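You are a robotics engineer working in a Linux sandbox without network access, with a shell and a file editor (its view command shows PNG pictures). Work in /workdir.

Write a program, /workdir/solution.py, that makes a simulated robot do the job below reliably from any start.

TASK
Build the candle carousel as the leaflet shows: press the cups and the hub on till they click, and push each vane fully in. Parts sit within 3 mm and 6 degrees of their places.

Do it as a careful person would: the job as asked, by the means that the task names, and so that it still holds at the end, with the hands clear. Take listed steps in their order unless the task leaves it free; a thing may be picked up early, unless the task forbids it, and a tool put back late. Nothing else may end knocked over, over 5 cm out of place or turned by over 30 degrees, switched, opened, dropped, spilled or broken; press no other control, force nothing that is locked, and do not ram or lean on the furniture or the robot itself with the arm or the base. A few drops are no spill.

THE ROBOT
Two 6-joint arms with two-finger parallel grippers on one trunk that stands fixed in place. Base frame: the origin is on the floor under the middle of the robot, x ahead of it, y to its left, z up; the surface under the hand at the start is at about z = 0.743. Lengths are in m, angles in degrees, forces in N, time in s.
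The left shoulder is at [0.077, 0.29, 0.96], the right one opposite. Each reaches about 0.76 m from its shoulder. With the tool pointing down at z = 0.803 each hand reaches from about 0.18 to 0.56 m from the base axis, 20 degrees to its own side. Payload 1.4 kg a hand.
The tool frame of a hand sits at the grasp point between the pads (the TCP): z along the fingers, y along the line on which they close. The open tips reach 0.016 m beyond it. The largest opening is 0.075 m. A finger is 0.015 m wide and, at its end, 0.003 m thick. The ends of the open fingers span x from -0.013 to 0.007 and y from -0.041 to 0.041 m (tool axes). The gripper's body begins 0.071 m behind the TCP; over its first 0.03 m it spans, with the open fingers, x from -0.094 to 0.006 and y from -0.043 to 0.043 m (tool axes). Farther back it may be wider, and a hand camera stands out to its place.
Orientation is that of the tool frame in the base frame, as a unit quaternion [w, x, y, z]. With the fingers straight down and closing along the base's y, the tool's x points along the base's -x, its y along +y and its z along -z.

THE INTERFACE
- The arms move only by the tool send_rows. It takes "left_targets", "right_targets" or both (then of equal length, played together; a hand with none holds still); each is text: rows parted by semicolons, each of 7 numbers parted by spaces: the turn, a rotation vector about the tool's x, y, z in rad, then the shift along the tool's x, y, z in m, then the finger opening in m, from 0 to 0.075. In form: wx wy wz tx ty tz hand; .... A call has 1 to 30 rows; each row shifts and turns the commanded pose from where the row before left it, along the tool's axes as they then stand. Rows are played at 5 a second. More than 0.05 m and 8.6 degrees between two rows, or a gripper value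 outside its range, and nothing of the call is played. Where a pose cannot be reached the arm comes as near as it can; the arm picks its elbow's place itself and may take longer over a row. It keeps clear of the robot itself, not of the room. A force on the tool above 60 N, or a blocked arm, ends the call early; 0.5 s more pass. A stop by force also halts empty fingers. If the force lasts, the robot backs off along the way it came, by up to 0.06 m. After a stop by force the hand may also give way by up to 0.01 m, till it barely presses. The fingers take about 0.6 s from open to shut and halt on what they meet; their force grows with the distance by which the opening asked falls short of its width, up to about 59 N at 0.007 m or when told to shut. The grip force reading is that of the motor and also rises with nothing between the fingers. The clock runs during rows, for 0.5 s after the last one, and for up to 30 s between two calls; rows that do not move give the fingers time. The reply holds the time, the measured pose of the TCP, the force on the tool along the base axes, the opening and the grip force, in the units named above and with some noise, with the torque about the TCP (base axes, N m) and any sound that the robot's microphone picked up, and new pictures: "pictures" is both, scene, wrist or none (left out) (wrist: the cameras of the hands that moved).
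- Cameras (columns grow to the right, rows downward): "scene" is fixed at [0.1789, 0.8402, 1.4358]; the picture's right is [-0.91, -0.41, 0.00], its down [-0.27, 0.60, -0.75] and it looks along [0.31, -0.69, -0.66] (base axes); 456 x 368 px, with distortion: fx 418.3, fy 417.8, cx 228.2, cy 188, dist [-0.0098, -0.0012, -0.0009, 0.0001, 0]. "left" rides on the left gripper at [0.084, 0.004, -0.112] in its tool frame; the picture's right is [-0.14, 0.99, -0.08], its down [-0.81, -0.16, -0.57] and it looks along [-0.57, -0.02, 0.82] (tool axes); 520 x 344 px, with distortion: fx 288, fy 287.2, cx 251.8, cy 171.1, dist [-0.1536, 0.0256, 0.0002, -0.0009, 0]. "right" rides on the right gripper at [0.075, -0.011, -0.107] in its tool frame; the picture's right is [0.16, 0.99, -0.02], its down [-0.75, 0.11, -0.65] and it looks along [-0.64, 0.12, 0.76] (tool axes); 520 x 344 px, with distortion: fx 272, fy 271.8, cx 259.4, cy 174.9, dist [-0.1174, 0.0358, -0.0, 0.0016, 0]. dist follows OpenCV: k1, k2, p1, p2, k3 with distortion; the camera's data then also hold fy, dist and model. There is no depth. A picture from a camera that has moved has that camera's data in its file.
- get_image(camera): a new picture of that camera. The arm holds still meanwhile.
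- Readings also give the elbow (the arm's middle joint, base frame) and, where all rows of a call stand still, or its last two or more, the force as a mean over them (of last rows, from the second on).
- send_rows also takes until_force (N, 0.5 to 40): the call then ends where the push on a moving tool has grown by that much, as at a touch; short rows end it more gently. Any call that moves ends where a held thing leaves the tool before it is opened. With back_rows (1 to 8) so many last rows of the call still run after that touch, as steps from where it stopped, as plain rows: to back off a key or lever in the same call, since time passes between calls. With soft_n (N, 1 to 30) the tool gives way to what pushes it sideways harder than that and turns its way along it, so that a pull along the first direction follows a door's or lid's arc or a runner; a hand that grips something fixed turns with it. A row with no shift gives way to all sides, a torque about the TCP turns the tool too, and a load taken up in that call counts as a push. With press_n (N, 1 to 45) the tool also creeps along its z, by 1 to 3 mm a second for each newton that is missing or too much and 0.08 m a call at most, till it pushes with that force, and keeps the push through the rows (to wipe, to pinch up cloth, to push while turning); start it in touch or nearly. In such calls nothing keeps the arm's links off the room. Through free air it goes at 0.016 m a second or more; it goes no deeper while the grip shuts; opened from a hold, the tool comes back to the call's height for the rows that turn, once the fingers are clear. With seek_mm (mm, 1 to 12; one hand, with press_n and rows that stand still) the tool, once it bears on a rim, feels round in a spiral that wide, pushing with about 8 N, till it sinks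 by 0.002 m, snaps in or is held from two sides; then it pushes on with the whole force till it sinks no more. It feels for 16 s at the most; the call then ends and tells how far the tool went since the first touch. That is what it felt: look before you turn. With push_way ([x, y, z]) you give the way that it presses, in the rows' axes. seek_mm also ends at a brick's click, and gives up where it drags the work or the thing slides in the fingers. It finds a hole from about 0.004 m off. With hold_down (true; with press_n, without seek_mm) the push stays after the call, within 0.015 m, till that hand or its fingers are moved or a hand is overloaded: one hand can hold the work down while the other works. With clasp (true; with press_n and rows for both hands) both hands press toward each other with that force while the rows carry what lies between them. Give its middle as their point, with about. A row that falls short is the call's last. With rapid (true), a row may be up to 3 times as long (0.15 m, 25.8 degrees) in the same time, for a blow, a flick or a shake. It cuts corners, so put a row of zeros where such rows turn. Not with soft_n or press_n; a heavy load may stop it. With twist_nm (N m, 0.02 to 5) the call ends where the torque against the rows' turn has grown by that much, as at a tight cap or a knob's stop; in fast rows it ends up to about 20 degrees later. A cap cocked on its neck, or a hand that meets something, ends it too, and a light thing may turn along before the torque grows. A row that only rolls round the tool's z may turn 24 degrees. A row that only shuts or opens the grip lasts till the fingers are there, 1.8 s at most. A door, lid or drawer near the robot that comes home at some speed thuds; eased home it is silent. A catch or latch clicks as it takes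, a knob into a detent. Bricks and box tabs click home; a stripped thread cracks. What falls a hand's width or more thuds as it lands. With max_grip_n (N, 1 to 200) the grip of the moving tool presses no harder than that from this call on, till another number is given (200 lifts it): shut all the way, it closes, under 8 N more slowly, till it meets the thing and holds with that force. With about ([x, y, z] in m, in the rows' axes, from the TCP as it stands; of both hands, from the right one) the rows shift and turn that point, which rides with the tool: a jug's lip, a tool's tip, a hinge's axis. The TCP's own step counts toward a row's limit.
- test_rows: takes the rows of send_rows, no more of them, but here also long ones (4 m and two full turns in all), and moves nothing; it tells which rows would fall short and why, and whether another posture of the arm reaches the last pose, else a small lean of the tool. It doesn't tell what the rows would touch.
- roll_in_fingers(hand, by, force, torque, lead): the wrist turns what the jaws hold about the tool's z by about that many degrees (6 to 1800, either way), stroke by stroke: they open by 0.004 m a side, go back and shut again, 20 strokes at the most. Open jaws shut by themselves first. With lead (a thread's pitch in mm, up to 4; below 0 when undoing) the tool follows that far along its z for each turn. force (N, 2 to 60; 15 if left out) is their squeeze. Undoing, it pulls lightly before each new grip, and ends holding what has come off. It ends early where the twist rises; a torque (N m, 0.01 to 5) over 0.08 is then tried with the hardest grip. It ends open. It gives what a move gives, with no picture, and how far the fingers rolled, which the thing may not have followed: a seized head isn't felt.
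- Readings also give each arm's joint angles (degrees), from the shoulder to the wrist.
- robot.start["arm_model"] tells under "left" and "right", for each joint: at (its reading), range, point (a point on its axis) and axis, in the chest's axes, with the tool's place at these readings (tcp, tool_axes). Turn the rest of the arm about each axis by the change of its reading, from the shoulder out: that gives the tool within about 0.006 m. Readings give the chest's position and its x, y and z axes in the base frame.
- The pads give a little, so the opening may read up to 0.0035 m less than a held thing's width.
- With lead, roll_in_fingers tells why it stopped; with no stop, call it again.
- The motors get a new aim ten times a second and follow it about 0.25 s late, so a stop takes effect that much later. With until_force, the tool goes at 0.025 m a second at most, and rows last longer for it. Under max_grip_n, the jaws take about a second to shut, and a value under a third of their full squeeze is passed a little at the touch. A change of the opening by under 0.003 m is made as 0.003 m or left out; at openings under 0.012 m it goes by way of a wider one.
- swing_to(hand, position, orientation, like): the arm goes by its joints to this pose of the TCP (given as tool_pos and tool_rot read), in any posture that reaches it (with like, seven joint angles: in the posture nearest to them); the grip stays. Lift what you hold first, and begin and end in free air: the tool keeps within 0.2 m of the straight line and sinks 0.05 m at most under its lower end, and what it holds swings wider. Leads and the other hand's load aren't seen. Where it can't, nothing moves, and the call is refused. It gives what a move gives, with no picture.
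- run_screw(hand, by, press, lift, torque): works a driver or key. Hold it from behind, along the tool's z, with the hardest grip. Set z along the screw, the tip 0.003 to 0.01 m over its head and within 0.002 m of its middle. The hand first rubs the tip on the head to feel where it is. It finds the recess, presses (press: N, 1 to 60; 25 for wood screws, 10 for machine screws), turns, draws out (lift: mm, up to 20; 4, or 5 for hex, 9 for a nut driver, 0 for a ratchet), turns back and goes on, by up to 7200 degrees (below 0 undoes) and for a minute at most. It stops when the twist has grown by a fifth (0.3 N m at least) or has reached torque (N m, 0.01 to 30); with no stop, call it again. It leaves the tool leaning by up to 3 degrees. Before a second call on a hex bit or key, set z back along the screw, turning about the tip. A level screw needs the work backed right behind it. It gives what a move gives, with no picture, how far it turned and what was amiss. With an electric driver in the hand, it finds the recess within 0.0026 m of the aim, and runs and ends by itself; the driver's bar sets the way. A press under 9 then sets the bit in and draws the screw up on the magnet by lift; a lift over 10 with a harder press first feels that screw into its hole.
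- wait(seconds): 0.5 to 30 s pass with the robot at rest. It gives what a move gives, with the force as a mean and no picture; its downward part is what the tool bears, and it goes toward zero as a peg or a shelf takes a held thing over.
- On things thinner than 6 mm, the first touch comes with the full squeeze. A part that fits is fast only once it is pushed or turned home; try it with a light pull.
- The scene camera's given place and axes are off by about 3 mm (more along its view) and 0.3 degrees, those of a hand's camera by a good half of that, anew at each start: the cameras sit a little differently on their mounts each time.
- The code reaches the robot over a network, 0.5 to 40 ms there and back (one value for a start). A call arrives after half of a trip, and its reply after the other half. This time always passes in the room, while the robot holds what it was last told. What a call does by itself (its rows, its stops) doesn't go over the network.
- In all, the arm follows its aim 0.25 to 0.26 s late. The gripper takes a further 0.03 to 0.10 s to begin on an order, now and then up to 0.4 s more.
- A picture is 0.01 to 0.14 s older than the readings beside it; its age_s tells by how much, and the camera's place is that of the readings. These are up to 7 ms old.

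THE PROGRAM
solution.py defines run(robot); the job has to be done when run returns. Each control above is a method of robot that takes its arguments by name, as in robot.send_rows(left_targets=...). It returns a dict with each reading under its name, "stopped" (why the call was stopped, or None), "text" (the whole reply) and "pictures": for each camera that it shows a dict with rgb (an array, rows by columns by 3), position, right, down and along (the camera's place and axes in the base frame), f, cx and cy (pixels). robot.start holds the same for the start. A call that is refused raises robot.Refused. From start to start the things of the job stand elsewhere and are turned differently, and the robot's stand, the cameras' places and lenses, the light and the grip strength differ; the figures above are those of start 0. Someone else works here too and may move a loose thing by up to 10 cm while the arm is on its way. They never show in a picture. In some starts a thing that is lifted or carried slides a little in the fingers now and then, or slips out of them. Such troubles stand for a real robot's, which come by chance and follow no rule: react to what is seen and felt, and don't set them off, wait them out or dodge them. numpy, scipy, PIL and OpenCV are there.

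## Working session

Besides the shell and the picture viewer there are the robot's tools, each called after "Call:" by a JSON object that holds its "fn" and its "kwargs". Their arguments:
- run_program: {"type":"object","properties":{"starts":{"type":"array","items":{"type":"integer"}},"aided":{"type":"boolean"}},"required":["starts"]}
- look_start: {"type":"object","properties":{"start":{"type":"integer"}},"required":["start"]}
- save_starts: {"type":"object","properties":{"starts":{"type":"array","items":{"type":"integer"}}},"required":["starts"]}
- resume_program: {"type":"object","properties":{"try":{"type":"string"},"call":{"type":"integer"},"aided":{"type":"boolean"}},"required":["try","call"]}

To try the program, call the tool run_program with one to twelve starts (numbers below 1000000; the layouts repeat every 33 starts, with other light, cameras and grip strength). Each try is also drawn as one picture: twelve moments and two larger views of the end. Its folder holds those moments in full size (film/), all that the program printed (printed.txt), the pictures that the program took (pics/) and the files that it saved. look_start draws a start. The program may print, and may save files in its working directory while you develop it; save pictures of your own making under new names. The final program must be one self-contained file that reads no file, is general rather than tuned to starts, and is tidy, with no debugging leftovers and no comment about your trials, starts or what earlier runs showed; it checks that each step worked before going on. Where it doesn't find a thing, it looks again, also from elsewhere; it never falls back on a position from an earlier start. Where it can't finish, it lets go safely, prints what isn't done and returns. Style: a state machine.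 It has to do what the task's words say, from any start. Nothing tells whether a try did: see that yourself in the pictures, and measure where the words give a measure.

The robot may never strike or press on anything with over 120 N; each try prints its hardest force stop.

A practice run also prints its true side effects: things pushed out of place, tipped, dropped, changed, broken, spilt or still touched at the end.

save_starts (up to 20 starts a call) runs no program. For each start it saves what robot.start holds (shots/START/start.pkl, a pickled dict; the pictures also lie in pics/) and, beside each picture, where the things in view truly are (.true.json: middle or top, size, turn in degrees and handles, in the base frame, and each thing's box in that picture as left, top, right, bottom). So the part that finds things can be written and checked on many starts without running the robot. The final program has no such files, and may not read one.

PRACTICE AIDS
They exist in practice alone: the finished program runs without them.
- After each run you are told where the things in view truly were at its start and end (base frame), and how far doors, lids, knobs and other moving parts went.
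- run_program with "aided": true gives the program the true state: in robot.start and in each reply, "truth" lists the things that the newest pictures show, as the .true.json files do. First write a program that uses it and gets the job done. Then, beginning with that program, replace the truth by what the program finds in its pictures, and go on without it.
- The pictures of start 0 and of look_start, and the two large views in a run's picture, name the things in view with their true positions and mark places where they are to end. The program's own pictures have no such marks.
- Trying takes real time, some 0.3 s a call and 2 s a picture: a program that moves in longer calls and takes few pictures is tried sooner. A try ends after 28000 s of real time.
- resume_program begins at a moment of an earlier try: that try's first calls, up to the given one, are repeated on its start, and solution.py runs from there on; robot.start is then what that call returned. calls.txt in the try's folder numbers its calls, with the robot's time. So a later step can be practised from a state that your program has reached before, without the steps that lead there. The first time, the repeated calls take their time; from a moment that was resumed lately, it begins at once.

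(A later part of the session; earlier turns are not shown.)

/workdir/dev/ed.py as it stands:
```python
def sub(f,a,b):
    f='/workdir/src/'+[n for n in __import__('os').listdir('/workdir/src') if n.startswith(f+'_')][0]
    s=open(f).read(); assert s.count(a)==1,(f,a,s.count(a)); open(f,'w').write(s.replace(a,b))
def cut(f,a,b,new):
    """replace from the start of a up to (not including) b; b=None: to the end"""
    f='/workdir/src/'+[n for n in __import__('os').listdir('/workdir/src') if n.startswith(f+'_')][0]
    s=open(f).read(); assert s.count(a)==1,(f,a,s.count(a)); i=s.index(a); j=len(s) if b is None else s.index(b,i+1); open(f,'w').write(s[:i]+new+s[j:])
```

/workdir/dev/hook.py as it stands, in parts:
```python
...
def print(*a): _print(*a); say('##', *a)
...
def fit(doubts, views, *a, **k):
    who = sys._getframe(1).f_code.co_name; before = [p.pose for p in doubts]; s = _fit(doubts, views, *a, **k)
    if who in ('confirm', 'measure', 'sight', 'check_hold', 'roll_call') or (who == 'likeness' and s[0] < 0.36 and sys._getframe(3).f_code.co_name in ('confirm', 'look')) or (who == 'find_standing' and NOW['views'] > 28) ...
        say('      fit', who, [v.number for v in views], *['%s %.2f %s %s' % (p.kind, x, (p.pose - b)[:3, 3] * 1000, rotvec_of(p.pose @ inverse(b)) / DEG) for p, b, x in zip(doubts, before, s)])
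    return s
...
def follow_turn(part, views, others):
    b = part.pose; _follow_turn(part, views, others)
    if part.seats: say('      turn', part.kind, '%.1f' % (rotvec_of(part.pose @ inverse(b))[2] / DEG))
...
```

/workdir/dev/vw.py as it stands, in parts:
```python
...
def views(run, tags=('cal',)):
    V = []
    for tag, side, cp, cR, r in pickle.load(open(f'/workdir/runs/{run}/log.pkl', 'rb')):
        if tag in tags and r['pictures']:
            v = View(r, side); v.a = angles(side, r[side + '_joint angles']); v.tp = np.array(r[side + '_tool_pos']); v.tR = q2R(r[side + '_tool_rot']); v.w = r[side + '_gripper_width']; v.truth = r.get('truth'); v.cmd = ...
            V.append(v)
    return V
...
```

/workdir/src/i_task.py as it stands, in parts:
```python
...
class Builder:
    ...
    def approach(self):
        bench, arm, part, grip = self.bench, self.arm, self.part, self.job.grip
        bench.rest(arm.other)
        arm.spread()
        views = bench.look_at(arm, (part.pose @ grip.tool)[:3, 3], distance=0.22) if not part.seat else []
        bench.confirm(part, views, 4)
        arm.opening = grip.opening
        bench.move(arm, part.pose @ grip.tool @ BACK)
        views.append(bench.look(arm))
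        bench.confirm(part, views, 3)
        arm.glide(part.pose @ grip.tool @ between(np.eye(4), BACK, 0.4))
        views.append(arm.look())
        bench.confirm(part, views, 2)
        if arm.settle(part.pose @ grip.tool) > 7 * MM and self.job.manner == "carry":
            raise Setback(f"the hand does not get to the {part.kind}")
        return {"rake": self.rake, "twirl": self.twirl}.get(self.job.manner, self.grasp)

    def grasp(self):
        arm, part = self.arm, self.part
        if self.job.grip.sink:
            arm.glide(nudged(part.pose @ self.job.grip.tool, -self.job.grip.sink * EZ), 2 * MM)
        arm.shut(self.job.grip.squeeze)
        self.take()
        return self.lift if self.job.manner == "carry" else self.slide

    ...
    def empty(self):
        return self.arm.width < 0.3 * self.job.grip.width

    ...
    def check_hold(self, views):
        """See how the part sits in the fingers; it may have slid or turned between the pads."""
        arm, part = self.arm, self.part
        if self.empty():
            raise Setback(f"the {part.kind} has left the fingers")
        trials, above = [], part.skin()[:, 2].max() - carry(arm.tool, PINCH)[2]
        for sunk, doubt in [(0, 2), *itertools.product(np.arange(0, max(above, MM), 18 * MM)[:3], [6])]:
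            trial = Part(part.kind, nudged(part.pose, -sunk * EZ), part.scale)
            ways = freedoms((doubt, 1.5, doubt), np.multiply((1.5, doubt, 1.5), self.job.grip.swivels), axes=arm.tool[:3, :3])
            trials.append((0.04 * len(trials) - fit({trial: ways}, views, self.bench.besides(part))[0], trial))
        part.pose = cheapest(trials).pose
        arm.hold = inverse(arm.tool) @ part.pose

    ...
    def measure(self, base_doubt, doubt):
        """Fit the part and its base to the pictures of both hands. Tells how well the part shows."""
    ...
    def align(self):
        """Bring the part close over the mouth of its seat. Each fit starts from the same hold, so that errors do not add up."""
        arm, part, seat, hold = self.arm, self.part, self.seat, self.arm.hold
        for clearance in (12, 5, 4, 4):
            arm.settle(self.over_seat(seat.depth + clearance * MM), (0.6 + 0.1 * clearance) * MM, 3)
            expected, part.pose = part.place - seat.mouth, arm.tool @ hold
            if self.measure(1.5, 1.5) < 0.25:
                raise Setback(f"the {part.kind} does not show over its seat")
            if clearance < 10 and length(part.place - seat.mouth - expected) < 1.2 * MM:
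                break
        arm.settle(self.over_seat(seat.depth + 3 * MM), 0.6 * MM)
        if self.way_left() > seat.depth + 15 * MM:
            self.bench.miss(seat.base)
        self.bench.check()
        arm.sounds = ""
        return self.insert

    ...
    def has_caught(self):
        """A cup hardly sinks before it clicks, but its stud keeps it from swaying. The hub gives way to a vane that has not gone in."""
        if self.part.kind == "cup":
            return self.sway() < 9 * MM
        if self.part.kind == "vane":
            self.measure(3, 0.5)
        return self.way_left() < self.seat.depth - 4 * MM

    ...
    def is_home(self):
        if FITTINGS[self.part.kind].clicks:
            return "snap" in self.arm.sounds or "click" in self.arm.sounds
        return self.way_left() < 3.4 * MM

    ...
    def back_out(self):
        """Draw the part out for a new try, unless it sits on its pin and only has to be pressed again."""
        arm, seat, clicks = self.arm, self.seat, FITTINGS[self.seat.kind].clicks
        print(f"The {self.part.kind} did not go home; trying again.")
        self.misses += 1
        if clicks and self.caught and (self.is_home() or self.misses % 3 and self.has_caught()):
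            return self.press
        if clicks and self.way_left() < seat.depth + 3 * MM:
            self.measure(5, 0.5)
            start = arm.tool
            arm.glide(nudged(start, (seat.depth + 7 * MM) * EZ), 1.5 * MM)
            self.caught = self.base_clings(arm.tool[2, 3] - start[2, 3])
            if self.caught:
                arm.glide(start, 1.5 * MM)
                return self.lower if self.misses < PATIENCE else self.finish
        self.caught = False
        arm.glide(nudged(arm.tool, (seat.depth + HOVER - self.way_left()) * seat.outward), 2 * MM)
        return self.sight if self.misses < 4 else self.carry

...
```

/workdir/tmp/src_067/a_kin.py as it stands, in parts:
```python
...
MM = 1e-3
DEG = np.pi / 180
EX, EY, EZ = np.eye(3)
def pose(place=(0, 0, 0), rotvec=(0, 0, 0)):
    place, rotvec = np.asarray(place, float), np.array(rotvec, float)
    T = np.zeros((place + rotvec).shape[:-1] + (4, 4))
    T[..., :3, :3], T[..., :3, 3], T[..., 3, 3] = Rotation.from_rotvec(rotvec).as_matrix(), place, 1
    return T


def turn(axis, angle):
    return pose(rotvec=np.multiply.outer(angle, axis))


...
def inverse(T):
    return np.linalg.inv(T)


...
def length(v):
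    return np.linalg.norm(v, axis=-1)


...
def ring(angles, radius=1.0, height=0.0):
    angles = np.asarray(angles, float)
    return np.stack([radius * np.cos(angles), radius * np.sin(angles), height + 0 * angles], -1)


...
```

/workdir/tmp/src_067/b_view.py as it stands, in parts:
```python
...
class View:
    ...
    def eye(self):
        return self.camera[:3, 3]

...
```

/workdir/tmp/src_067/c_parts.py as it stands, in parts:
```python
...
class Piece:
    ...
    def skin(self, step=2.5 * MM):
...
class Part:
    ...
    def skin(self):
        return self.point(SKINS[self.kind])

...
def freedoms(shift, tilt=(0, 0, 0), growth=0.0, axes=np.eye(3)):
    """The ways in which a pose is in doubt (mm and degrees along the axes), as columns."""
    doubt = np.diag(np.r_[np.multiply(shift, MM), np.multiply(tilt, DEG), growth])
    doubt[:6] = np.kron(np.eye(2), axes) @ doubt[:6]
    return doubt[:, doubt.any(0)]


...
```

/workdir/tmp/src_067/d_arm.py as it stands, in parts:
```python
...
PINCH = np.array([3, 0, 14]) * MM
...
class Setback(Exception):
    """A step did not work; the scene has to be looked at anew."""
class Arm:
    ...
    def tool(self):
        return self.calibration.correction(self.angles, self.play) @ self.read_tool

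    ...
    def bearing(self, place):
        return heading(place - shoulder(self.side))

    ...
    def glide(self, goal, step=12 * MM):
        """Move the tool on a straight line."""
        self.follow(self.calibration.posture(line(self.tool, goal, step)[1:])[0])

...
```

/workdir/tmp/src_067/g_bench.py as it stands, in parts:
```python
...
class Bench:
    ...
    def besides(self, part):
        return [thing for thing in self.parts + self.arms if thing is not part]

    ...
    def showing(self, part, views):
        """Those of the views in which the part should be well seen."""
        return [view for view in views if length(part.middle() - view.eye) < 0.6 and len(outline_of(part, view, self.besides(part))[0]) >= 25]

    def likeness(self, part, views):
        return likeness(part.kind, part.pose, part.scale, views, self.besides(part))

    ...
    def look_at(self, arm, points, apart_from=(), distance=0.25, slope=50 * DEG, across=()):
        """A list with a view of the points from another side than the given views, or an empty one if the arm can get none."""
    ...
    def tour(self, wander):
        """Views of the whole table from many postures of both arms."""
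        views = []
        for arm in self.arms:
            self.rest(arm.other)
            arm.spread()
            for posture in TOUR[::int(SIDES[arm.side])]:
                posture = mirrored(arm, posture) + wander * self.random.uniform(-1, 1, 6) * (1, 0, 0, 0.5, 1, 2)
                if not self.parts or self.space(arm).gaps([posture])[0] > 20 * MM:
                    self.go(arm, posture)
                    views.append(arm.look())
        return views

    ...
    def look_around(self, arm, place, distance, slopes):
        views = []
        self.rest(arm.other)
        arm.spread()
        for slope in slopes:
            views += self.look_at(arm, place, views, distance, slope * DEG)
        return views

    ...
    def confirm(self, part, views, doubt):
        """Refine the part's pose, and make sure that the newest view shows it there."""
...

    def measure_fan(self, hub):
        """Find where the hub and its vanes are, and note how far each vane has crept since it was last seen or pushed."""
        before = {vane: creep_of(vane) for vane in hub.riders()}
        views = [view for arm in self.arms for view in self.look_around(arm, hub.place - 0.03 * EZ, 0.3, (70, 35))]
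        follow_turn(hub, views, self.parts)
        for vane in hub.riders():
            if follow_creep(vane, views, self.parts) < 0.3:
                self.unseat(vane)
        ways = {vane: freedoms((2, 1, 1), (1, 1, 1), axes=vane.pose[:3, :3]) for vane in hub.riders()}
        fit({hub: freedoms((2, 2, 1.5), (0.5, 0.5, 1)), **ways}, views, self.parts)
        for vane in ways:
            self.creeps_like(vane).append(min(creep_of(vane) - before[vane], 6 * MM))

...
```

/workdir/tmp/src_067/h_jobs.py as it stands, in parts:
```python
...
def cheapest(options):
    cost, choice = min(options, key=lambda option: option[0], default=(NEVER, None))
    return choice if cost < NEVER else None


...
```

```bash
cd /workdir && cat src/c_parts.py
```

```text
# ---------------------------------------------------------------------------
# The kit's parts, each made of convex pieces, and how they are fitted to pictures.
# ---------------------------------------------------------------------------

def redness(colour):
    return (colour[..., 0] - colour[..., 1]) / (colour[..., 0] + colour[..., 1] + 10)


def greenness(colour):
    return -redness(colour)


def yellowness(colour):
    return (colour[..., 1] - colour[..., 2]) / (colour[..., 1] + colour[..., 2] + 10)


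def lightness(colour):
    return 0.5 * np.log(colour.sum(-1) + 30)


def darkness(colour):
    return -lightness(colour)


class Piece:
    """A convex body or a flat face. Its cue is a measure of colour that is higher on it than beside it."""

    def __init__(self, corners, cue=None, weight=1.0, facing=None):
        self.corners, self.cue, self.weight, self.facing = np.array(corners, float) * MM, cue, weight, facing
        self.planes = np.unique(ConvexHull(self.corners).equations.round(6), axis=0) if facing is None else None

    def hides(self, points, eye):
        start = points @ self.planes[:, :3].T + self.planes[:, 3] + 0.3 * MM
        rate = (eye - points) @ self.planes[:, :3].T + 1e-12
        cross = -start / rate
        return np.where(rate < 0, cross, 0).max(1) < np.where(rate > 0, cross, 1).min(1)

    def skin(self, step=2.5 * MM):
        low, high = self.corners.min(0), self.corners.max(0)
        axes = [np.linspace(a, b, int((b - a) / step) + 2) for a, b in zip(low, high)]
        grid = np.stack(np.meshgrid(*axes), -1).reshape(-1, 3)
        outside = grid @ self.planes[:, :3].T + self.planes[:, 3]
        gap, face = outside.max(1), outside.argmax(1)
        return (grid - gap[:, None] * self.planes[face, :3])[abs(gap) < step / 2]


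def turned(*profile, at=(0, 0, 0)):
    """The corners of a round body, from its (radius, height) pairs in mm."""
    count = 4 * int(2.5 * np.sqrt(max(radius for radius, _ in profile)))
    return np.concatenate([ring(np.arange(count) * 2 * np.pi / count, radius, height) for radius, height in profile]) + at


def slab(outline, *heights):
    return [(x, y, z) for z in heights for x, y, *_ in outline]


STUDS = ring(np.arange(4) * 90 * DEG, 90, 18)
PEGS = ring(np.arange(3) * 120 * DEG, 43, 8)
SLOT_SLANT = 35 * DEG
SLOTS = [turn(EZ, a) @ pose((36, 0, 14), EX * SLOT_SLANT) for a in np.arange(6) * 60 * DEG]
HEXAGON = ring((np.arange(6) + 0.5) * 60 * DEG, 41.57)
BLADE = [(x, y * way) for x, y in [(22, 8), (86, 22), (96, 19), (100, 11)] for way in (1, -1)]
TAB = [(x, y * way) for x, y in [(0, 6.5), (2, 8), (22, 8)] for way in (1, -1)]

SHAPES = {
    "foot": [Piece(turned((112, 0), (112, 14), (108.3, 18)), darkness, 0.6), Piece(turned((10.8, 18), (10.8, 23.6)), yellowness),
             Piece(turned((2.7, 23.6), (2.7, 73), (1.7, 74)))]
            + [Piece(turned((2.7, 0), (2.7, 6), (2.1, 7), at=stud), yellowness, 2.0) for stud in STUDS],
    "cup": [Piece(turned((11, 0), (11, 12)), yellowness), Piece(turned((18, 13.3), (18, 14.1)), yellowness),
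            Piece(turned((11.5, 12), (11.5, 27.4), (10.9, 28)), None, 0.7), Piece(turned((9.5, 27.8)), darkness, 0.5, EZ),
            Piece(turned((3.3, 0)), darkness, 3.0, -EZ)],
    "candle": [Piece(turned((8.2, 0), (9, 1), (9, 60), (4.3, 68.2)), redness)],
    "spindle": [Piece(turned((62, 0), (62, 8)), None, 0.5), Piece(turned((62, 8)), facing=EZ), Piece(turned((9, 8), (9, 188), (7.5, 190))),
                Piece(turned((3.9, 190), (3.9, 203), (2.8, 204.2)))]
               + [Piece(turned((2.5, 0), (2.5, 7), (1.8, 8), at=peg), yellowness, 2.0) for peg in PEGS],
    "fir": [Piece(turned((9, 0), (9, 12.1)), None, 0.5), Piece(turned((14.5, 12.1), (14.5, 21.2), (8.8, 30.5)), greenness),
            Piece(turned((12.1, 30.5), (5.8, 43.6)), greenness), Piece(turned((8.5, 43.6), (0.9, 61.7)), greenness)],
    "hub": [Piece(slab(HEXAGON, 0, 28), None, 0.5), Piece(slab(HEXAGON, 28), facing=EZ),
            Piece(turned((11, 28), (11, 44), (8.9, 49.3), (3, 52.4)), redness)]
           + [Piece(carry(slot, slab([(0, -7.8), (0, 7.8)], -2.3, 2.3)), darkness, 2.0, slot[:3, 0]) for slot in SLOTS],
    "vane": [Piece(slab(outline, -2, 2), None, 0.5) for outline in (BLADE, TAB)]
            + [Piece(slab(outline, 2 * up), cue, 1.0, up * EZ) for outline in (BLADE, TAB) for up, cue in ((1, lightness), (-1, darkness))],
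}
SKINS = {kind: np.concatenate([p.skin() for p in pieces if p.planes is not None]) for kind, pieces in SHAPES.items()}

RESTING_TILTS = {"cup": (0, 60, 112, 180), "candle": (0, 90), "spindle": (0,), "fir": (0, 105), "hub": (0, 90), "vane": (0,)}


def resting_pose(kind, tilt, scale):
    """The pose of a part that lies tilted so, with its middle over the origin."""
    skin = carry(turn(EY, tilt), SKINS[kind]) * scale
    return pose([*-skin.mean(0)[:2], -skin[:, 2].min()], EY * tilt)


Fitting = namedtuple("Fitting", "count base places outward depth clicks")
FITTINGS = {
    "cup": Fitting(4, "foot", pose(STUDS), EZ, 7, True),
    "candle": Fitting(4, "cup", [pose(14 * EZ)], EZ, 14, False),
    "spindle": Fitting(1, "foot", [pose(24 * EZ)], EZ, 50, False),
    "fir": Fitting(3, "spindle", pose(PEGS), EZ, 8, False),
    "hub": Fitting(1, "spindle", [pose(190 * EZ)], EZ, 14, True),
    "vane": Fitting(6, "hub", SLOTS @ pose(-20.4 * EX), EX, 20.4, False),
}


class Seat:
    """The place for a part on another one, or (with no base) on the table."""

    def __init__(self, kind, base, local):
        self.kind, self.base, self.local, self.part = kind, base, local, None

    @property
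    def pose(self):
        return self.base.pose @ nudged(self.local, self.local[:3, 3] * (self.base.scale * MM - 1)) if self.base else self.local

    @property
    def outward(self):
        return self.pose[:3, :3] @ FITTINGS[self.kind].outward if self.base else EZ

    @property
    def depth(self):
        return FITTINGS[self.kind].depth * self.base.scale * MM if self.base else 0.0

    @property
    def mouth(self):
        return self.pose[:3, 3] + self.outward * self.depth

    def way_left(self, part):
        return (part.place - self.pose[:3, 3]) @ self.outward

    @property
    def axes(self):
        """Two directions across the mouth and the one out of it, as rows."""
        across = unit(np.cross(self.outward, self.pose[:3, 1]))
        return np.array([across, np.cross(self.outward, across), self.outward])

    @property
    def entrance(self):
        """Points that have to be seen to bring a part in."""
        return self.mouth + ring(range(6), 7 * MM, 4 * MM) @ self.axes


class Part:
    def __init__(self, kind, at, scale):
        self.kind, self._pose, self.scale = kind, at, scale
        self.seat, self.missed, self.shifts = None, 0, 0
        self.seats = [Seat(name, self, local) for name, fitting in FITTINGS.items() if fitting.base == kind for local in fitting.places]

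    @property
    def pose(self):
        return self._pose

    @pose.setter
    def pose(self, at):
        """What the part carries moves along. What the foot carries is centred on its pin again."""
        change, self._pose = at @ inverse(self._pose), at
        for rider in self.riders():
            moved = change @ rider.pose
            rider.pose = nudged(moved, (rider.seat.pose - moved)[:3, 3] * (self.kind == "foot"))

    def riders(self):
        return [seat.part for seat in self.seats if seat.part]

    def family(self):
        return [self] + [member for rider in self.riders() for member in rider.family()]

    @property
    def place(self):
        return self.pose[:3, 3]

    @property
    def fallen(self):
        return bool(tilt_of(self.pose) > 20 * DEG)

    def point(self, local):
        """Where a point of the part's drawing (in metres) is."""
        return carry(self.pose, np.asarray(local) * self.scale)

    def middle(self):
        return self.point(SKINS[self.kind].mean(0))

    def skin(self):
        return self.point(SKINS[self.kind])

    def depth_of(self, other):
        """How deep another part reaches into this one."""
        points = carry(inverse(self.pose), other.skin()) / self.scale
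        bodies = [piece.planes for piece in SHAPES[self.kind] if piece.planes is not None]
        return -min((points @ planes[:, :3].T + planes[:, 3]).max(1).min() for planes in bodies)

    def hides(self, points, eye):
        points, eye = (carry(inverse(self.pose), p) / self.scale for p in (points, eye))
        hidden, along = np.zeros(len(points), bool), unit(eye - points)
        for piece in SHAPES[self.kind]:
            centre = piece.corners.mean(0)
            near = length(np.cross(centre - points, along)) < length(piece.corners - centre).max()
            if piece.planes is not None and near.any():
                hidden[near] |= piece.hides(points[near], eye)
        return hidden


def outline_of(part, view, others=(), spacing=3.0):
    """The visible points of the part's outlines: places, pixels, outward normals and piece numbers."""
    found = [(np.zeros((0, 3)), np.zeros((0, 3)), np.zeros(0, int))]
    for number, piece in enumerate(SHAPES[part.kind]):
        corners = part.point(piece.corners)
        local = (corners - view.eye) @ view.camera[:3, :3]
        away = piece.facing is not None and unit(view.eye - corners.mean(0)) @ part.pose[:3, :3] @ piece.facing < 0.15
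        corners, local = corners[local[:, 2] > 0.02], local[local[:, 2] > 0.02]
        if away or not piece.weight or len(corners) < 3:
            continue
        flat = local[:, :2] / local[:, 2:] * view.focal
        loop = cv2.convexHull(flat.astype(np.float32), returnPoints=False).ravel()
        loop = np.r_[loop, loop[0]]
        run = np.r_[0, np.cumsum(np.minimum(length(np.diff(flat[loop], axis=0)), 400))]
        count = int(np.clip(run[-1] / spacing, 10, 150))
        marks = np.interp((np.arange(count) + 0.5) / count * run[-1], run, np.arange(len(loop)))
        edge = np.minimum(marks.astype(int), len(loop) - 2)
        along = corners[loop[edge + 1]] - corners[loop[edge]]
        found.append((corners[loop[edge]] + (marks - edge)[:, None] * along, unit(along), np.full(count, number)))
    points, along, numbers = (np.concatenate(column) for column in zip(*found))
    pixels = view.project(points)
    seen = sample(view.free, pixels) > 4
    if part.kind == "vane":
        seen &= abs(carry(inverse(part.pose), points)[:, 0] / part.scale - BLADE[0][0] * MM) > 0.01 * MM
    for other in {part, *others}:
        seen[seen] = ~other.hides(points[seen], view.eye)
    normals = unit(view.project(points + along * 0.1 * MM) - pixels)[:, ::-1] * (1, -1)
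    return points[seen], pixels[seen], normals[seen], numbers[seen]


def edge_profiles(part, view, pixels, normals, numbers, reach):
    """How much like the part's edge the picture is at each half pixel along each normal, from 0 to 1."""
    steps = np.arange(-2 * reach - 4, 2 * reach + 5) / 2
    line = pixels[:, None] + normals[:, None] * steps[:, None]
    aside = (normals[:, ::-1] * (0.6, -0.6))[:, None]
    one, two = sample(view.colour, line + aside), sample(view.colour, line - aside)
    colour = (one + two) / 2
    gain = colour / (colour.mean(1, keepdims=True) + 1)
    light = colour * gain / 2
    slope = length(light[:, 5:-3] - light[:, 3:-5]) - 0.5 * length((one - two) * gain)[:, 4:-4]
    slope = np.maximum(slope, 0) * (sample(view.free, line[:, 4:-4]) > 3)
    for number, piece in enumerate(SHAPES[part.kind]):
        if piece.cue:
            cue = piece.cue(colour[numbers == number])
            slope[numbers == number] *= np.clip((cue[:, :-8] - cue[:, 8:]) / 0.08, 0.05, 1)
    return slope / (slope + 8)


def freedoms(shift, tilt=(0, 0, 0), growth=0.0, axes=np.eye(3)):
    """The ways in which a pose is in doubt (mm and degrees along the axes), as columns."""
    doubt = np.diag(np.r_[np.multiply(shift, MM), np.multiply(tilt, DEG), growth])
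    doubt[:6] = np.kron(np.eye(2), axes) @ doubt[:6]
    return doubt[:, doubt.any(0)]


def best_shift(profiles, rates, weights, reach):
    """A search for the change of pose that brings most of an outline onto edges."""
    random = np.random.default_rng(0)
    centres, rows = np.zeros((1, rates.shape[1])), np.arange(len(profiles))
    for spread, blur in ((1.3, 3.0), (0.5, 2.0), (0.2, 1.5), (0.08, 1.0)):
        soft = np.pad(ndimage.gaussian_filter1d(profiles, blur, axis=1) - profiles.mean(1, keepdims=True), ((0, 0), (1, 1)))
        tries = np.r_[centres, centres[random.integers(len(centres), size=400)] + spread * random.standard_normal((400, rates.shape[1]))]
        index = np.clip(np.round(2 * (tries @ rates.T + reach)).astype(int) + 1, 0, soft.shape[1] - 1)
        merit = soft[rows, index] @ weights / weights.sum() - 0.002 * (tries ** 2).sum(1)
        centres = tries[np.argsort(-merit)[:8]]
    return centres[0]


def fit(doubts, views, others=(), slack=0.7 * MM):
    """Move the parts, each within its freedoms, till their outlines lie on the pictures' edges.

    Each camera may be off by slack. Fitted cups count with the foot. For each part, gives the share of its outline that found an edge.
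    """
    if not views:
        return [0.0] * len(doubts)
    parts, starts = list(doubts), np.cumsum([0] + [ways.shape[1] for ways in doubts.values()])
    state = np.zeros(starts[-1] + 6 * len(views))
    origins = [(part.pose, part.scale, part.middle()) for part in parts]
    cameras, views = [view.camera for view in views], [copy.copy(view) for view in views]
    members = [(i, part, member) for i, part in enumerate(parts) for member in part.family() if member is part or member.kind == "cup"]
    for stage in range(3):
        rates, lines, weights, owners = [], [], [], []
        for (i, part, member), (j, view) in itertools.product(members, enumerate(views)):
            points, pixels, normals, numbers = outline_of(member, view, [*parts, *others])
            pull = ((view.project(points[:, None] + np.eye(3) * 1e-5) - pixels[:, None]) * normals[:, None]).sum(2) / 1e-5
            rate = np.zeros((len(points), len(state)))
            twist = np.c_[pull, np.cross(points - part.middle(), pull), ((points - part.place) * pull).sum(1)]
            rate[:, starts[i]:starts[i + 1]] = twist @ doubts[part]
            rate[:, starts[-1] + 6 * j:starts[-1] + 6 * j + 6] = -slack * np.c_[pull, 3 * np.cross(points - view.eye, pull)]
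            rates.append(rate)
            lines.append((member, view, pixels, normals, numbers))
            weights.append(np.array([piece.weight for piece in SHAPES[member.kind]])[numbers])
            owners.append(np.full(len(points), i))
        rates, weights, owners = (np.concatenate(column) for column in (rates, weights, owners))
        if len(rates) < 8:
            return [0.0] * len(parts)
        reach = 4 if stage else int(np.clip(3 * np.percentile(length(rates), 90), 4, 45))
        profiles = np.concatenate([edge_profiles(*line, reach) for line in lines])
        steps, rows, change = np.arange(-2 * reach, 2 * reach + 1) / 2, np.arange(len(rates)), np.zeros(len(state))
        for i in range(len(parts) if stage == 0 else 0):
            mine = np.flatnonzero(owners == i)
            mine, columns = mine[::len(mine) // 700 + 1], slice(starts[i], starts[i + 1])
            if len(mine) >= 8:
                change[columns] = best_shift(profiles[mine], rates[mine, columns], weights[mine], reach)
        peaks = profiles * (profiles >= ndimage.maximum_filter1d(profiles, 3, axis=1))
        for width in ((2.5, 2.0, 1.5), (2.0, 1.5, 1.2), (1.2, 1.0))[stage]:
            now = rates @ change
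            best = (peaks ** 2 * np.exp(-0.5 * ((steps - now[:, None]) / width) ** 2))[:, 1:-1].argmax(1) + 1
            before, here, after = (profiles[rows, best + k] for k in (-1, 0, 1))
            edge = steps[best] + np.clip(0.25 * (after - before) / np.maximum(2 * here - before - after, 1e-6), -0.25, 0.25)
            match = np.clip(2.5 * peaks[rows, best] - 0.3, 0, 1) / (1 + ((edge - now) / width) ** 4)
            firm = rates.T * (2 * weights * match)
            change = np.linalg.solve(firm @ rates + np.eye(len(state)), firm @ edge - state)
        state += change
        for i, (part, (first, scale, middle)) in enumerate(zip(parts, origins)):
            twist = doubts[part] @ state[starts[i]:starts[i + 1]]
            part.pose, part.scale = pose(middle + twist[:3], twist[3:6]) @ pose(-middle) @ first, scale * (1 + twist[6])
        for view, camera, twist in zip(views, cameras, slack * state[starts[-1]:].reshape(-1, 6)):
            view.camera = nudged(camera, twist[:3], 3 * twist[3:])
    return [(weights * match)[owners == i].sum() / (weights[owners == i].sum() + 5) for i in range(len(parts))]
```

```bash
cd /workdir/dev && cat > _e.py <<'EOF'
from ed import *
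cut('i', '''        arm, part = self.arm, self.part
        if self.empty():
            raise Setback(f"the {part.kind} has left the fingers")''', '''        part.pose = cheapest(trials).pose''',
'''        arm, part, swivels = self.arm, self.part, self.job.grip.swivels
        if self.empty():
            raise Setback(f"the {part.kind} has left the fingers")
        pinch, trials = arm.tool @ pose(PINCH), []
        depths = np.arange(0, max(part.skin()[:, 2].max() - pinch[2, 3], MM), 18 * MM)[:3]
        slips = [(0, np.eye(4), 2)] + [(0.04 + 2.2 * depth, pose(-depth * EZ), 6) for depth in depths]
        slips += [(0.08, pinch @ turn(EY, angle * DEG) @ inverse(pinch), 6) for angle in (-14, 14, -28, 28) if swivels]
        for cost, slip, doubt in slips:
            trial = Part(part.kind, slip @ part.pose, part.scale)
            ways = freedoms((doubt, 1.5, doubt), np.multiply((1.5, doubt, 1.5), swivels), axes=arm.tool[:3, :3])
            trials.append((cost - fit({trial: ways}, views, self.bench.besides(part))[0], trial))
''')
sub('i', 'if self.measure(1.5, 1.5) < 0.25:', 'if self.measure(1.5, 1.5) < 0.35:')
sub('i', '''        bench.confirm(part, views, 3)
        arm.glide(part.pose @ grip.tool @ between''', '''        bench.track(part, views)
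        arm.glide(part.pose @ grip.tool @ between''')
sub('g', '''    def measure_fan(self, hub):''', '''    def track(self, part, views):
        """Confirm the part. If the newest view plainly shows it a little way off, the older views are dropped."""
        trial = Part(part.kind, part.pose, part.scale)
        if not part.seat and self.showing(part, views[-1:]) and self.likeness(part, views[-1:]) < 0.45:
            if fit({trial: freedoms((9, 9, 1))}, views[-1:], self.besides(part))[0] > 0.6 and length(trial.place - part.place) > 8 * MM:
                part.pose, part.missed = trial.pose, 0
                del views[:-1]
        self.confirm(part, views, 3)

    def measure_fan(self, hub):''')
sub('g', '''        views = [view for arm in self.arms for view in self.look_around(arm, hub.place - 0.03 * EZ, 0.3, (70, 35))]
        follow_turn(hub''', '''        views = []
        for arm in self.arms:
            views += self.look_around(arm, hub.place - 0.03 * EZ, 0.3, (35, 70))
            views += self.look_at(arm, hub.place + ring(arm.bearing(hub.place), 0.08))
        follow_turn(hub''')
sub('i', '''        print(f"The {self.part.kind} did not go home; trying again.")
        self.misses += 1
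        if clicks and self.caught and (self.is_home() or self.misses % 3 and self.has_caught()):
            return self.press
''', '''        if clicks and self.caught and self.is_home():
            return self.press
        print(f"The {self.part.kind} did not go home; trying again.")
        self.misses += 1
        if clicks and self.caught and self.misses % 3 and self.has_caught():
            return self.press
''')
EOF
cat ed.py; python3 _e.py; grep -n "def check_hold" -A 20 ../src/i_task.py; cat hook.py
```

```text
def sub(f,a,b):
    f='/workdir/src/'+[n for n in __import__('os').listdir('/workdir/src') if n.startswith(f+'_')][0]
    s=open(f).read(); assert s.count(a)==1,(f,a,s.count(a)); open(f,'w').write(s.replace(a,b))
def cut(f,a,b,new):
    """replace from the start of a up to (not including) b; b=None: to the end"""
    f='/workdir/src/'+[n for n in __import__('os').listdir('/workdir/src') if n.startswith(f+'_')][0]
    s=open(f).read(); assert s.count(a)==1,(f,a,s.count(a)); i=s.index(a); j=len(s) if b is None else s.index(b,i+1); open(f,'w').write(s[:i]+new+s[j:])
203:    def check_hold(self, views):
204-        """See how the part sits in the fingers; it may have slid or turned between the pads."""
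205-        arm, part, swivels = self.arm, self.part, self.job.grip.swivels
206-        if self.empty():
207-            raise Setback(f"the {part.kind} has left the fingers")
208-        pinch, trials = arm.tool @ pose(PINCH), []
209-        depths = np.arange(0, max(part.skin()[:, 2].max() - pinch[2, 3], MM), 18 * MM)[:3]
210-        slips = [(0, np.eye(4), 2)] + [(0.04 + 2.2 * depth, pose(-depth * EZ), 6) for depth in depths]
211-        slips += [(0.08, pinch @ turn(EY, angle * DEG) @ inverse(pinch), 6) for angle in (-14, 14, -28, 28) if swivels]
212-        for cost, slip, doubt in slips:
213-            trial = Part(part.kind, slip @ part.pose, part.scale)
214-            ways = freedoms((doubt, 1.5, doubt), np.multiply((1.5, doubt, 1.5), swivels), axes=arm.tool[:3, :3])
215-            trials.append((cost - fit({trial: ways}, views, self.bench.besides(part))[0], trial))
216-        part.pose = cheapest(trials).pose
217-        arm.hold = inverse(arm.tool) @ part.pose
218-
219-    def carry(self):
220-        bench, arm, part = self.bench, self.arm, self.part
221-        self.check_hold([bench.look(arm)])
222-        bench.rest(arm.other)
223-        grips = [self.job.grip._replace(tool=inverse(arm.hold), cost=0)]


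import pickle, time, sys, traceback
np.set_printoptions(precision=1, suppress=True, linewidth=200)
OUT = open('dev.txt', 'w'); VF = open('views.pkl', 'wb'); NOW = dict(t=0, calls=0, views=0)
def say(*a): _print(*a, file=OUT, flush=True)
_print = print
def print(*a): _print(*a); say('##', *a)
def snapshot(B): return [(p.kind, p.pose, p.scale, p.seat and (B.parts.index(p.seat.base), p.seat.base.seats.index(p.seat))) for p in B.parts]
def vanes(T):
    T = T.get('things') if isinstance(T, dict) else T
    if not T: return
    at = lambda t: np.array(t['centre']) * 1000
    c = [at(t) for t in T if 'hub' in t['name']] or [at(t) for t in T if 'spindle' in t['name']]; V = [at(t) - c[0] for t in T if c and 'vane' in t['name'] and at(t)[2] > 900 and length((at(t) - c[0])[:2]) < 85]
    if len(V) >= 4:
        for _ in range(3):
            V = np.array(V); h = np.arctan2(V[:, 1], V[:, 0]); r = length(V[:, :2]); e = wrap(h - h[0], 60 * DEG)
            V = V - [*np.linalg.lstsq(np.c_[-np.sin(h), np.cos(h), r], e * r, rcond=None)[0][:2], 0]
        V = list(V)
    if V: say('      true vanes t%.0f' % NOW['t'], 'hub' * any('hub' in t['name'] for t in T), *['%.0f:%.1f' % (heading(v) / DEG, length(v[:2]) - 65.6 * NOW['B'].bench.scale) for v in sorted(V, key=heading)])
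def look(self):
    self.stay(1); r = self.robot.get_image(camera=self.side); v = View(r['pictures'][self.side], self); v.truth = r.get('truth'); v.number = NOW['views']; NOW['views'] += 1; NOW['calls'] += 1
    d = {k: x for k, x in v.__dict__.items() if k not in ('colour', 'free', 'calibration', 'rgb')}; d['side'] = self.side; d['parts'] = snapshot(NOW['B'].bench)
    d['other'] = (self.other.tool, self.other.width); pickle.dump(d, VF); VF.flush(); return v
Arm.look = look
_call = Arm._call
def call(self, name, **a):
    r = _call(self, name, **a); NOW['t'] = r['time_s']; NOW['calls'] += 1
    odd = {k: v for k, v in r.items() if k not in self.robot.start and 'mean' not in k and 'allow' not in k and k not in ('truth', 'stops so far')}
    if odd: say('   !!', r['time_s'], odd)
    return r
Arm._call = call
_fit = fit
def fit(doubts, views, *a, **k):
    who = sys._getframe(1).f_code.co_name; before = [p.pose for p in doubts]; s = _fit(doubts, views, *a, **k)
    if who in ('confirm', 'measure', 'sight', 'check_hold', 'roll_call') or (who == 'likeness' and s[0] < 0.36 and sys._getframe(3).f_code.co_name in ('confirm', 'look')) or (who == 'find_standing' and NOW['views'] > 28):
        say('      fit', who, [v.number for v in views], *['%s %.2f %s %s' % (p.kind, x, (p.pose - b)[:3, 3] * 1000, rotvec_of(p.pose @ inverse(b)) / DEG) for p, b, x in zip(doubts, before, s)])
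    return s
_push = Arm.push
def push(self, at, forces, rocking=0.0):
    _push(self, at, forces, rocking); say('      push %.0f %.1f left %.1f' % (max(forces), rocking, NOW['B'].way_left() * 1000), self.force)
Arm.push = push
_follow_turn = follow_turn
def follow_turn(part, views, others):
    b = part.pose; _follow_turn(part, views, others)
    if part.seats: say('      turn', part.kind, '%.1f' % (rotvec_of(part.pose @ inverse(b))[2] / DEG))
def wrap_state(name):
    f = getattr(Builder, name)
    def g(self):
        NOW['B'] = self; B = self.bench
        if name == 'choose':
            pickle.dump(dict(parts=snapshot(B), cals={a.side: a.calibration.values for a in B.arms}, site=self.planner.site, **{k: getattr(B, k) for k in ('clutter', 'table', 'scale', 'borders', 'rails')}), open('state_%d.pkl' % NOW['calls'], 'wb'))
        n = f(self); x = ''
        if name == 'choose' and n == self.prod: x = 'PRODS ' + ' '.join('+'.join('%s%.0f' % (p.arm.side[0], heading(p.vane.seat.outward) / DEG) for p in t) for t in self.job.goal)
        elif name == 'choose' and n == self.approach:
            j = self.job; T = j.part.pose @ j.grip.tool; G = j.goal.pose if j.manner == 'carry' else T if j.manner == 'prod' else j.goal[1] if j.manner == 'rake' else j.goal
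            x = 'JOB %s %s %s %s -> %s%s pitch %.0f cost %.1f' % (j.manner, j.arm.side, j.part.kind, j.part.place * 1000, G[:3, 3] * 1000, ' turn %.0f' % (rotvec_of(G @ inverse(j.part.pose))[2] / DEG) if j.manner in ('slide', 'twirl') else '', np.arccos(np.clip(-T[2, 2], -1, 1)) / DEG, j.grip.cost)
        elif name == 'grasp': x = 'width %.1f of %.1f' % (self.arm.width * 1000, self.job.grip.width * 1000)
        elif name == 'approach': x = 'miss %s' % ((inverse(self.part.pose @ self.job.grip.tool) @ self.arm.tool)[:3, 3] * 1000)
        elif name == 'audit': x = str(np.array([p.seat.way_left(p) for p in B.all('vane') if p.seat]) * 1000) + str(np.array([heading(p.seat.outward) for p in B.all('vane') if p.seat]) / DEG)
        elif name in ('search', 'survey'): x = 'parts %d' % len(B.parts)
        elif name == 'carry': D = self.arm.hold @ self.job.grip.tool; x = 'hold %s %s' % ((carry(D, PINCH) - PINCH) * 1000, rotvec_of(D) / DEG)
        elif name in ('sight', 'align', 'insert', 'press', 'slide_in', 'lower'): x = rel(self)
        say(('' if name == 'choose' else '  ') + name, 't%.0f c%d' % (NOW['t'], NOW['calls']), x); return n
    g.__name__ = name; setattr(Builder, name, g)
def rel(b):
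    S = b.seat.pose @ b.spin; D = inverse(S) @ b.part.pose; R = np.eye(3) if b.part.kind == 'vane' else S[:3, :3]
    return 'rel %s %s' % (R @ D[:3, 3] * 1000, R @ rotvec_of(D) / DEG)
_measure = Builder.measure
def measure(self, *a): s = _measure(self, *a); say('    seen', rel(self)); return s
Builder.measure = measure
_sway, _rub = Builder.sway, Builder.rub
def sway(self): r = rel(self); s = _sway(self); say('    sway %.1f' % (s * 1000), r); return s
def rub(self): r = rel(self); _rub(self); say('    rub', r, rel(self))
Builder.sway, Builder.rub = sway, rub
_audit = Builder.audit
def audit(self):
    if 'truth' in self.bench.arms[0].robot.start: say('   scene'); vanes(self.bench.arms[0].robot.get_image(camera='scene').get('truth')); NOW['calls'] += 1
    return _audit(self)
Builder.audit = audit
for name in 'survey search choose approach grasp slide lift carry set_down sight align insert press slide_in lower roll_call twirl back_out release review inspect recover finish audit rake prod regrip'.split():
    if hasattr(Builder, name): wrap_state(name)
def resume(robot, path):
    S = pickle.load(open('/workdir/runs/' + path, 'rb')); robot.start['pictures'] = {s: robot.get_image(camera=s)['pictures'][s] for s in SIDES}; b = NOW['B'] = Builder(robot); B = b.bench
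    for A in B.arms: A.calibration.adopt(S['cals'][A.side]); A.opening = min(A.width, WIDE_OPEN)
    B.parts = [Part(*p[:3]) for p in S['parts']]; b.planner.site = S['site']; b.tours = 1; B.foot = B.all('foot')[0]; B.unseen_height = 0.0
    for p, q in zip(B.parts, S['parts']):
        if q[3]: p.seat = B.parts[q[3][0]].seats[q[3][1]]; p.seat.part = p
    for k in ('clutter', 'table', 'scale', 'borders', 'rails'): setattr(B, k, S[k])
    survey = b.survey
    def first(): b.survey = survey; return b.choose
    b.survey = first; return b
```

```bash
cd /workdir && cat src/*.py dev/hook.py > solution.py && python3 -m py_compile solution.py && cp -r src tmp/src_068 && ls runs/067_start139 | head -20 && cat src/d_arm.py
```

```text
calls.txt
dev.txt
film
film.png
pics
printed.txt
solution.py
state_1026.pkl
state_1103.pkl
state_1174.pkl
state_120.pkl
state_1202.pkl
state_1273.pkl
state_1300.pkl
state_1381.pkl
state_1409.pkl
state_1495.pkl
state_150.pkl
state_1517.pkl
state_1539.pkl


# ---------------------------------------------------------------------------
# Driving the arms. Poses are true ones; only an arm's aim and read_tool are in the motors' terms.
# ---------------------------------------------------------------------------

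STIFFNESS = np.array([80, 80, 80, 10, 10, 10])
FRICTION_LAG = np.array([0.15, 0.31, 0.16, 0.16, 0.19, 0.16]) * DEG
GIVE = 0.22 * MM
WIDE_OPEN = 0.075
FULL_SQUEEZE, TAPER_SQUEEZE, LIGHT_SQUEEZE = 200, 15, 5
PINCH = np.array([3, 0, 14]) * MM
HAND_PIECES = [Piece(corners / MM) for corners in (FINGER_TIP, FINGER_ROOT, PALM)]
ROOT_SKIN = HAND_PIECES[1].skin(9 * MM)
FINGER_SKIN = np.r_[FINGER_TIP, HAND_PIECES[0].skin(5 * MM), ROOT_SKIN]
LINK_BALLS = [(6, np.mgrid[-86:0:12, -36:37:12, -79:-78].reshape(3, -1).T * MM, 14),
              (6, np.linspace((-44, 0, -105), (-44, 0, -190), 6) * MM, 32), (6, [(-0.08, 0, -0.1)], 20),
              (3, np.linspace((74, 0, 45), (74, 0, 80), 3) * MM, 40), (3, np.linspace((0, 0, 0), (50, 0, 50), 3) * MM, 40),
              (2, np.linspace((0, 0, 45), (245, 0, 60), 9) * MM, 40), (1, np.linspace((0, 0, 90), (0, 0, 270), 7) * MM, 40)]


def hand_hides(tool, width, points, eye):
    points, eye = carry(inverse(tool), points), carry(inverse(tool), eye)
    hidden = HAND_PIECES[2].hides(points, eye)
    for piece, way in itertools.product(HAND_PIECES[:2], (1, -1)):
        hidden |= piece.hides(points * (1, way, 1) - EY * width / 2, eye * (1, way, 1) - EY * width / 2)
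    return hidden


def line(start, goal, step):
    count = int(max(length(goal[:3, 3] - start[:3, 3]), 0.15 * length(rotvec_of(goal @ inverse(start)))) / step) + 1
    return np.array([between(start, goal, k / count) for k in range(count + 1)])


def strokes(size, count, turning):
    """Shifts to and fro in the xy plane, which turn by an angle each row and grow to this size."""
    steps = np.arange(count)
    return ring(turning * steps, np.interp(steps, (0, count - 5, count - 1), (0.25, 1, 0)) * size * np.sin(0.8 * steps))


class Setback(Exception):
    """A step did not work; the scene has to be looked at anew."""


class Arm:
    def __init__(self, robot, side, arms):
        self.robot, self.side, self.arms = robot, side, arms
        self.calibration = Calibration(side)
        self.angles, self.play, self.trim = None, np.zeros(6), np.zeros(6)
        self._note(robot.start)
        self.aim, self.adrift, self.opening = self.read_tool, True, WIDE_OPEN
        self.held, self.hold, self.claims = None, None, []
        self.sounds, self.pushing = "", 0.0
        picture = robot.start["pictures"][side]
        self.lens = carry(inverse(self.read_tool), picture["position"])

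    @property
    def other(self):
        return next(arm for arm in self.arms if arm is not self)

    @property
    def tool(self):
        return self.calibration.correction(self.angles, self.play) @ self.read_tool

    @property
    def posture(self):
        return self.calibration.posture(self.tool)[0]

    def bearing(self, place):
        return heading(place - shoulder(self.side))

    def reaches(self, poses, margin=2 * DEG):
        return self.calibration.posture(np.asarray(poses))[1] > margin

    def balls(self, width):
        """Balls that cover the arm: the link, centre and radius of each."""
        camera = self.lens + (0.006, 0, -0.012)
        groups = [(6, (FINGER_SKIN + EY * width / 2) * (1, way, 1), 0.5) for way in (1, -1)]
        groups += [(6, [camera], 20), (6, np.linspace((-0.015, 0, -0.125), camera, 10), 12)] + LINK_BALLS
        return [np.concatenate(column) for column in zip(*[
            (np.full(len(centres), link), centres, np.full(len(centres), radius * MM)) for link, centres, radius in groups])]

    def balls_at(self, posture):
        links, centres, radii = self.balls(self.width)
        frames = self.calibration.frames(posture)[links]
        return np.einsum("nij,nj->ni", frames[:, :3, :3], centres) + frames[:, :3, 3], radii

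    def hides(self, points, eye):
        if length(carry(self.tool, self.lens) - eye) < 0.02:
            return np.zeros(len(points), bool)
        return hand_hides(self.tool, self.width, points, eye)

    def _note(self, reply):
        w, x, y, z = reply[self.side + "_tool_rot"]
        self.read_tool = pose(reply[self.side + "_tool_pos"], Rotation.from_quat([x, y, z, w]).as_rotvec())
        before, self.angles = self.angles, posture_for(self.side, self.read_tool)[0]
        if before is not None:
            self.play = np.clip(self.play + (self.angles - before) / (0.135 * DEG), -1, 1)
        self.width = reply[self.side + "_gripper_width"]
        self.force = np.array(reply.get(self.side + "_mean force", reply[self.side + "_contact_force"]))

    def _call(self, name, **arguments):
        try:
            reply = getattr(self.robot, name)(**arguments)
        except self.robot.Refused as refusal:
            self.adrift = self.other.adrift = True
            raise Setback(f"{name} was refused: {refusal}") from refusal
        for arm in self.arms:
            arm._note(reply)
            if arm.held:
                arm.held.pose = arm.tool @ arm.hold
        self.sounds += " ".join(str(value) for key, value in reply.items() if key == "heard")
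        return reply

    def relax(self):
        """Aim at the place where the tool is. This makes the aim known again after a stop, unless the robot refuses it."""
        self.aim = self.read_tool
        x, y, z, w = Rotation.from_matrix(self.aim[:3, :3]).as_quat()
        with contextlib.suppress(Setback):
            self._call("swing_to", hand=self.side, position=self.aim[:3, 3].tolist(), orientation=[w, x, y, z])
            self.adrift = False

    def _rows(self, postures):
        if self.adrift:
            self.relax()
        rows = []
        for goal in tool_at(self.side, postures):
            start, step = self.aim, inverse(self.aim) @ goal
            count = int(max(length(step[:3, 3]) / 0.048, length(rotvec_of(step)) / (8.3 * DEG))) + 1
            for k in range(count):
                step = inverse(self.aim) @ between(start, goal, (k + 1) / count)
                row = np.r_[rotvec_of(step), step[:3, 3], self.opening].round(4)
                self.aim = self.aim @ pose(row[3:6], row[:3])
                rows.append(" ".join(f"{value:.4f}" for value in row))
        return rows

    def drive(self, *postures, **options):
        """Play a list of motor postures, one a row. A second list is played by the other arm meanwhile."""
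        self.pushing = 0.0
        rows = {arm.side: arm._rows(each) for arm, each in zip((self, self.other), postures)}
        for first in range(0, len(rows[self.side]), 30):
            reply = self._call("send_rows", **{side + "_targets": "; ".join(rows[side][first:first + 30]) for side in rows}, **options)
            trouble = reply["stopped"] or next((key for key in reply if "out of reach" in key), None)
            if trouble:
                self.adrift = self.other.adrift = True
                raise Setback(trouble)

    def stay(self, rows, **options):
        if self.adrift:
            self.relax()
        self.drive([posture_for(self.side, self.aim)[0]] * rows, **options)

    def leads(self, postures, force=np.zeros(3)):
        """Motor postures for true ones; each joint is led by what its friction and a push with this force take."""
        ways = np.clip(np.diff(postures, axis=0, prepend=[self.posture]) / (0.18 * DEG), -1, 1)
        motors = [self.calibration.motor_angles(posture, way) for posture, way in zip(postures, ways)]
        return motors + FRICTION_LAG * ways + self.trim + self.bend(postures, force)

    def follow(self, postures, force=np.zeros(3)):
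        self.drive(self.leads(postures, force))

    def glide(self, goal, step=12 * MM):
        """Move the tool on a straight line."""
        self.follow(self.calibration.posture(line(self.tool, goal, step)[1:])[0])

    def settle(self, goal, within=1.0 * MM, tries=7):
        """Bring the fingertips, or the end of what they hold, to the goal more closely than friction lets one move do.

        Tells how far from it they stay.
        """
        point = self.hold[:3, 3] if self.held else PINCH
        for attempt in range(tries):
            self.glide(goal)
            miss = length(carry(self.tool, point) - carry(goal, point))
            if miss < within + 0.15 * MM * attempt:
                break
            self.trim = np.clip(self.trim + 0.3 * (self.calibration.posture(goal)[0] - self.posture), -DEG, DEG)
        return miss

    def bend(self, posture, force=-EZ):
        """How far beyond their places the joints must aim for the fingertips to push with this force."""
        frames = link_frames(self.side, posture)
        levers = (frames[..., 6:, :, :] @ pose(PINCH))[..., :3, 3] - frames[..., :6, :3, 3]
        return np.cross(joint_axes(frames), levers) @ force / STIFFNESS

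    def rub(self, at, force, shifts):
        """Keep up a light push while the tool is drawn aside by one shift a row."""
        self.follow(self.calibration.posture(pose(shifts) @ at)[0], force)

    def lasting_push(self, posture):
        """The force with which the arm can go on pushing down without counting as blocked."""
        ahead = inverse(tool_at(self.side, posture)) @ tool_at(self.side, posture + 35 * self.bend(posture))
        angle = Rotation.from_matrix(ahead[..., :3, :3]).magnitude()
        return 35 / np.maximum(length(ahead[..., :3, 3]) / 0.195, angle / (37 * DEG))

    def push(self, at, forces, rocking=0.0):
        """Push down with one force a row, while a torque of the given size circles to work the part in."""
        posture = self.calibration.posture(at)[0]
        torques = ring(0.8 * np.arange(len(forces)), rocking) @ joint_axes(link_frames(self.side, posture)).T
        self.drive(self.calibration.motor_angles(posture, self.play) + np.outer(forces, self.bend(posture)) + torques / STIFFNESS)
        self.pushing = forces[-1]

    def ease(self):
        """Take the load off the tool without moving it."""
        for _ in range(2):
            self.drive([self.angles] * 2)

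    def fingers(self, opening):
        """Open the fingers, and lift the limit on their squeeze, under which they would shut slowly."""
        self.opening = float(np.clip(opening, 0, WIDE_OPEN))
        self.stay(3)
        self.stay(1, max_grip_n=FULL_SQUEEZE)

    def shut(self, squeeze, rows=8):
        self.opening = 0.0
        self.stay(rows, max_grip_n=squeeze)

    def spread(self):
        """Empty fingers open wide with the next move, out of the camera's way."""
        self.opening = self.opening if self.held else WIDE_OPEN

    def look(self):
        self.stay(1)
        return View(self.robot.get_image(camera=self.side)["pictures"][self.side], self)
```

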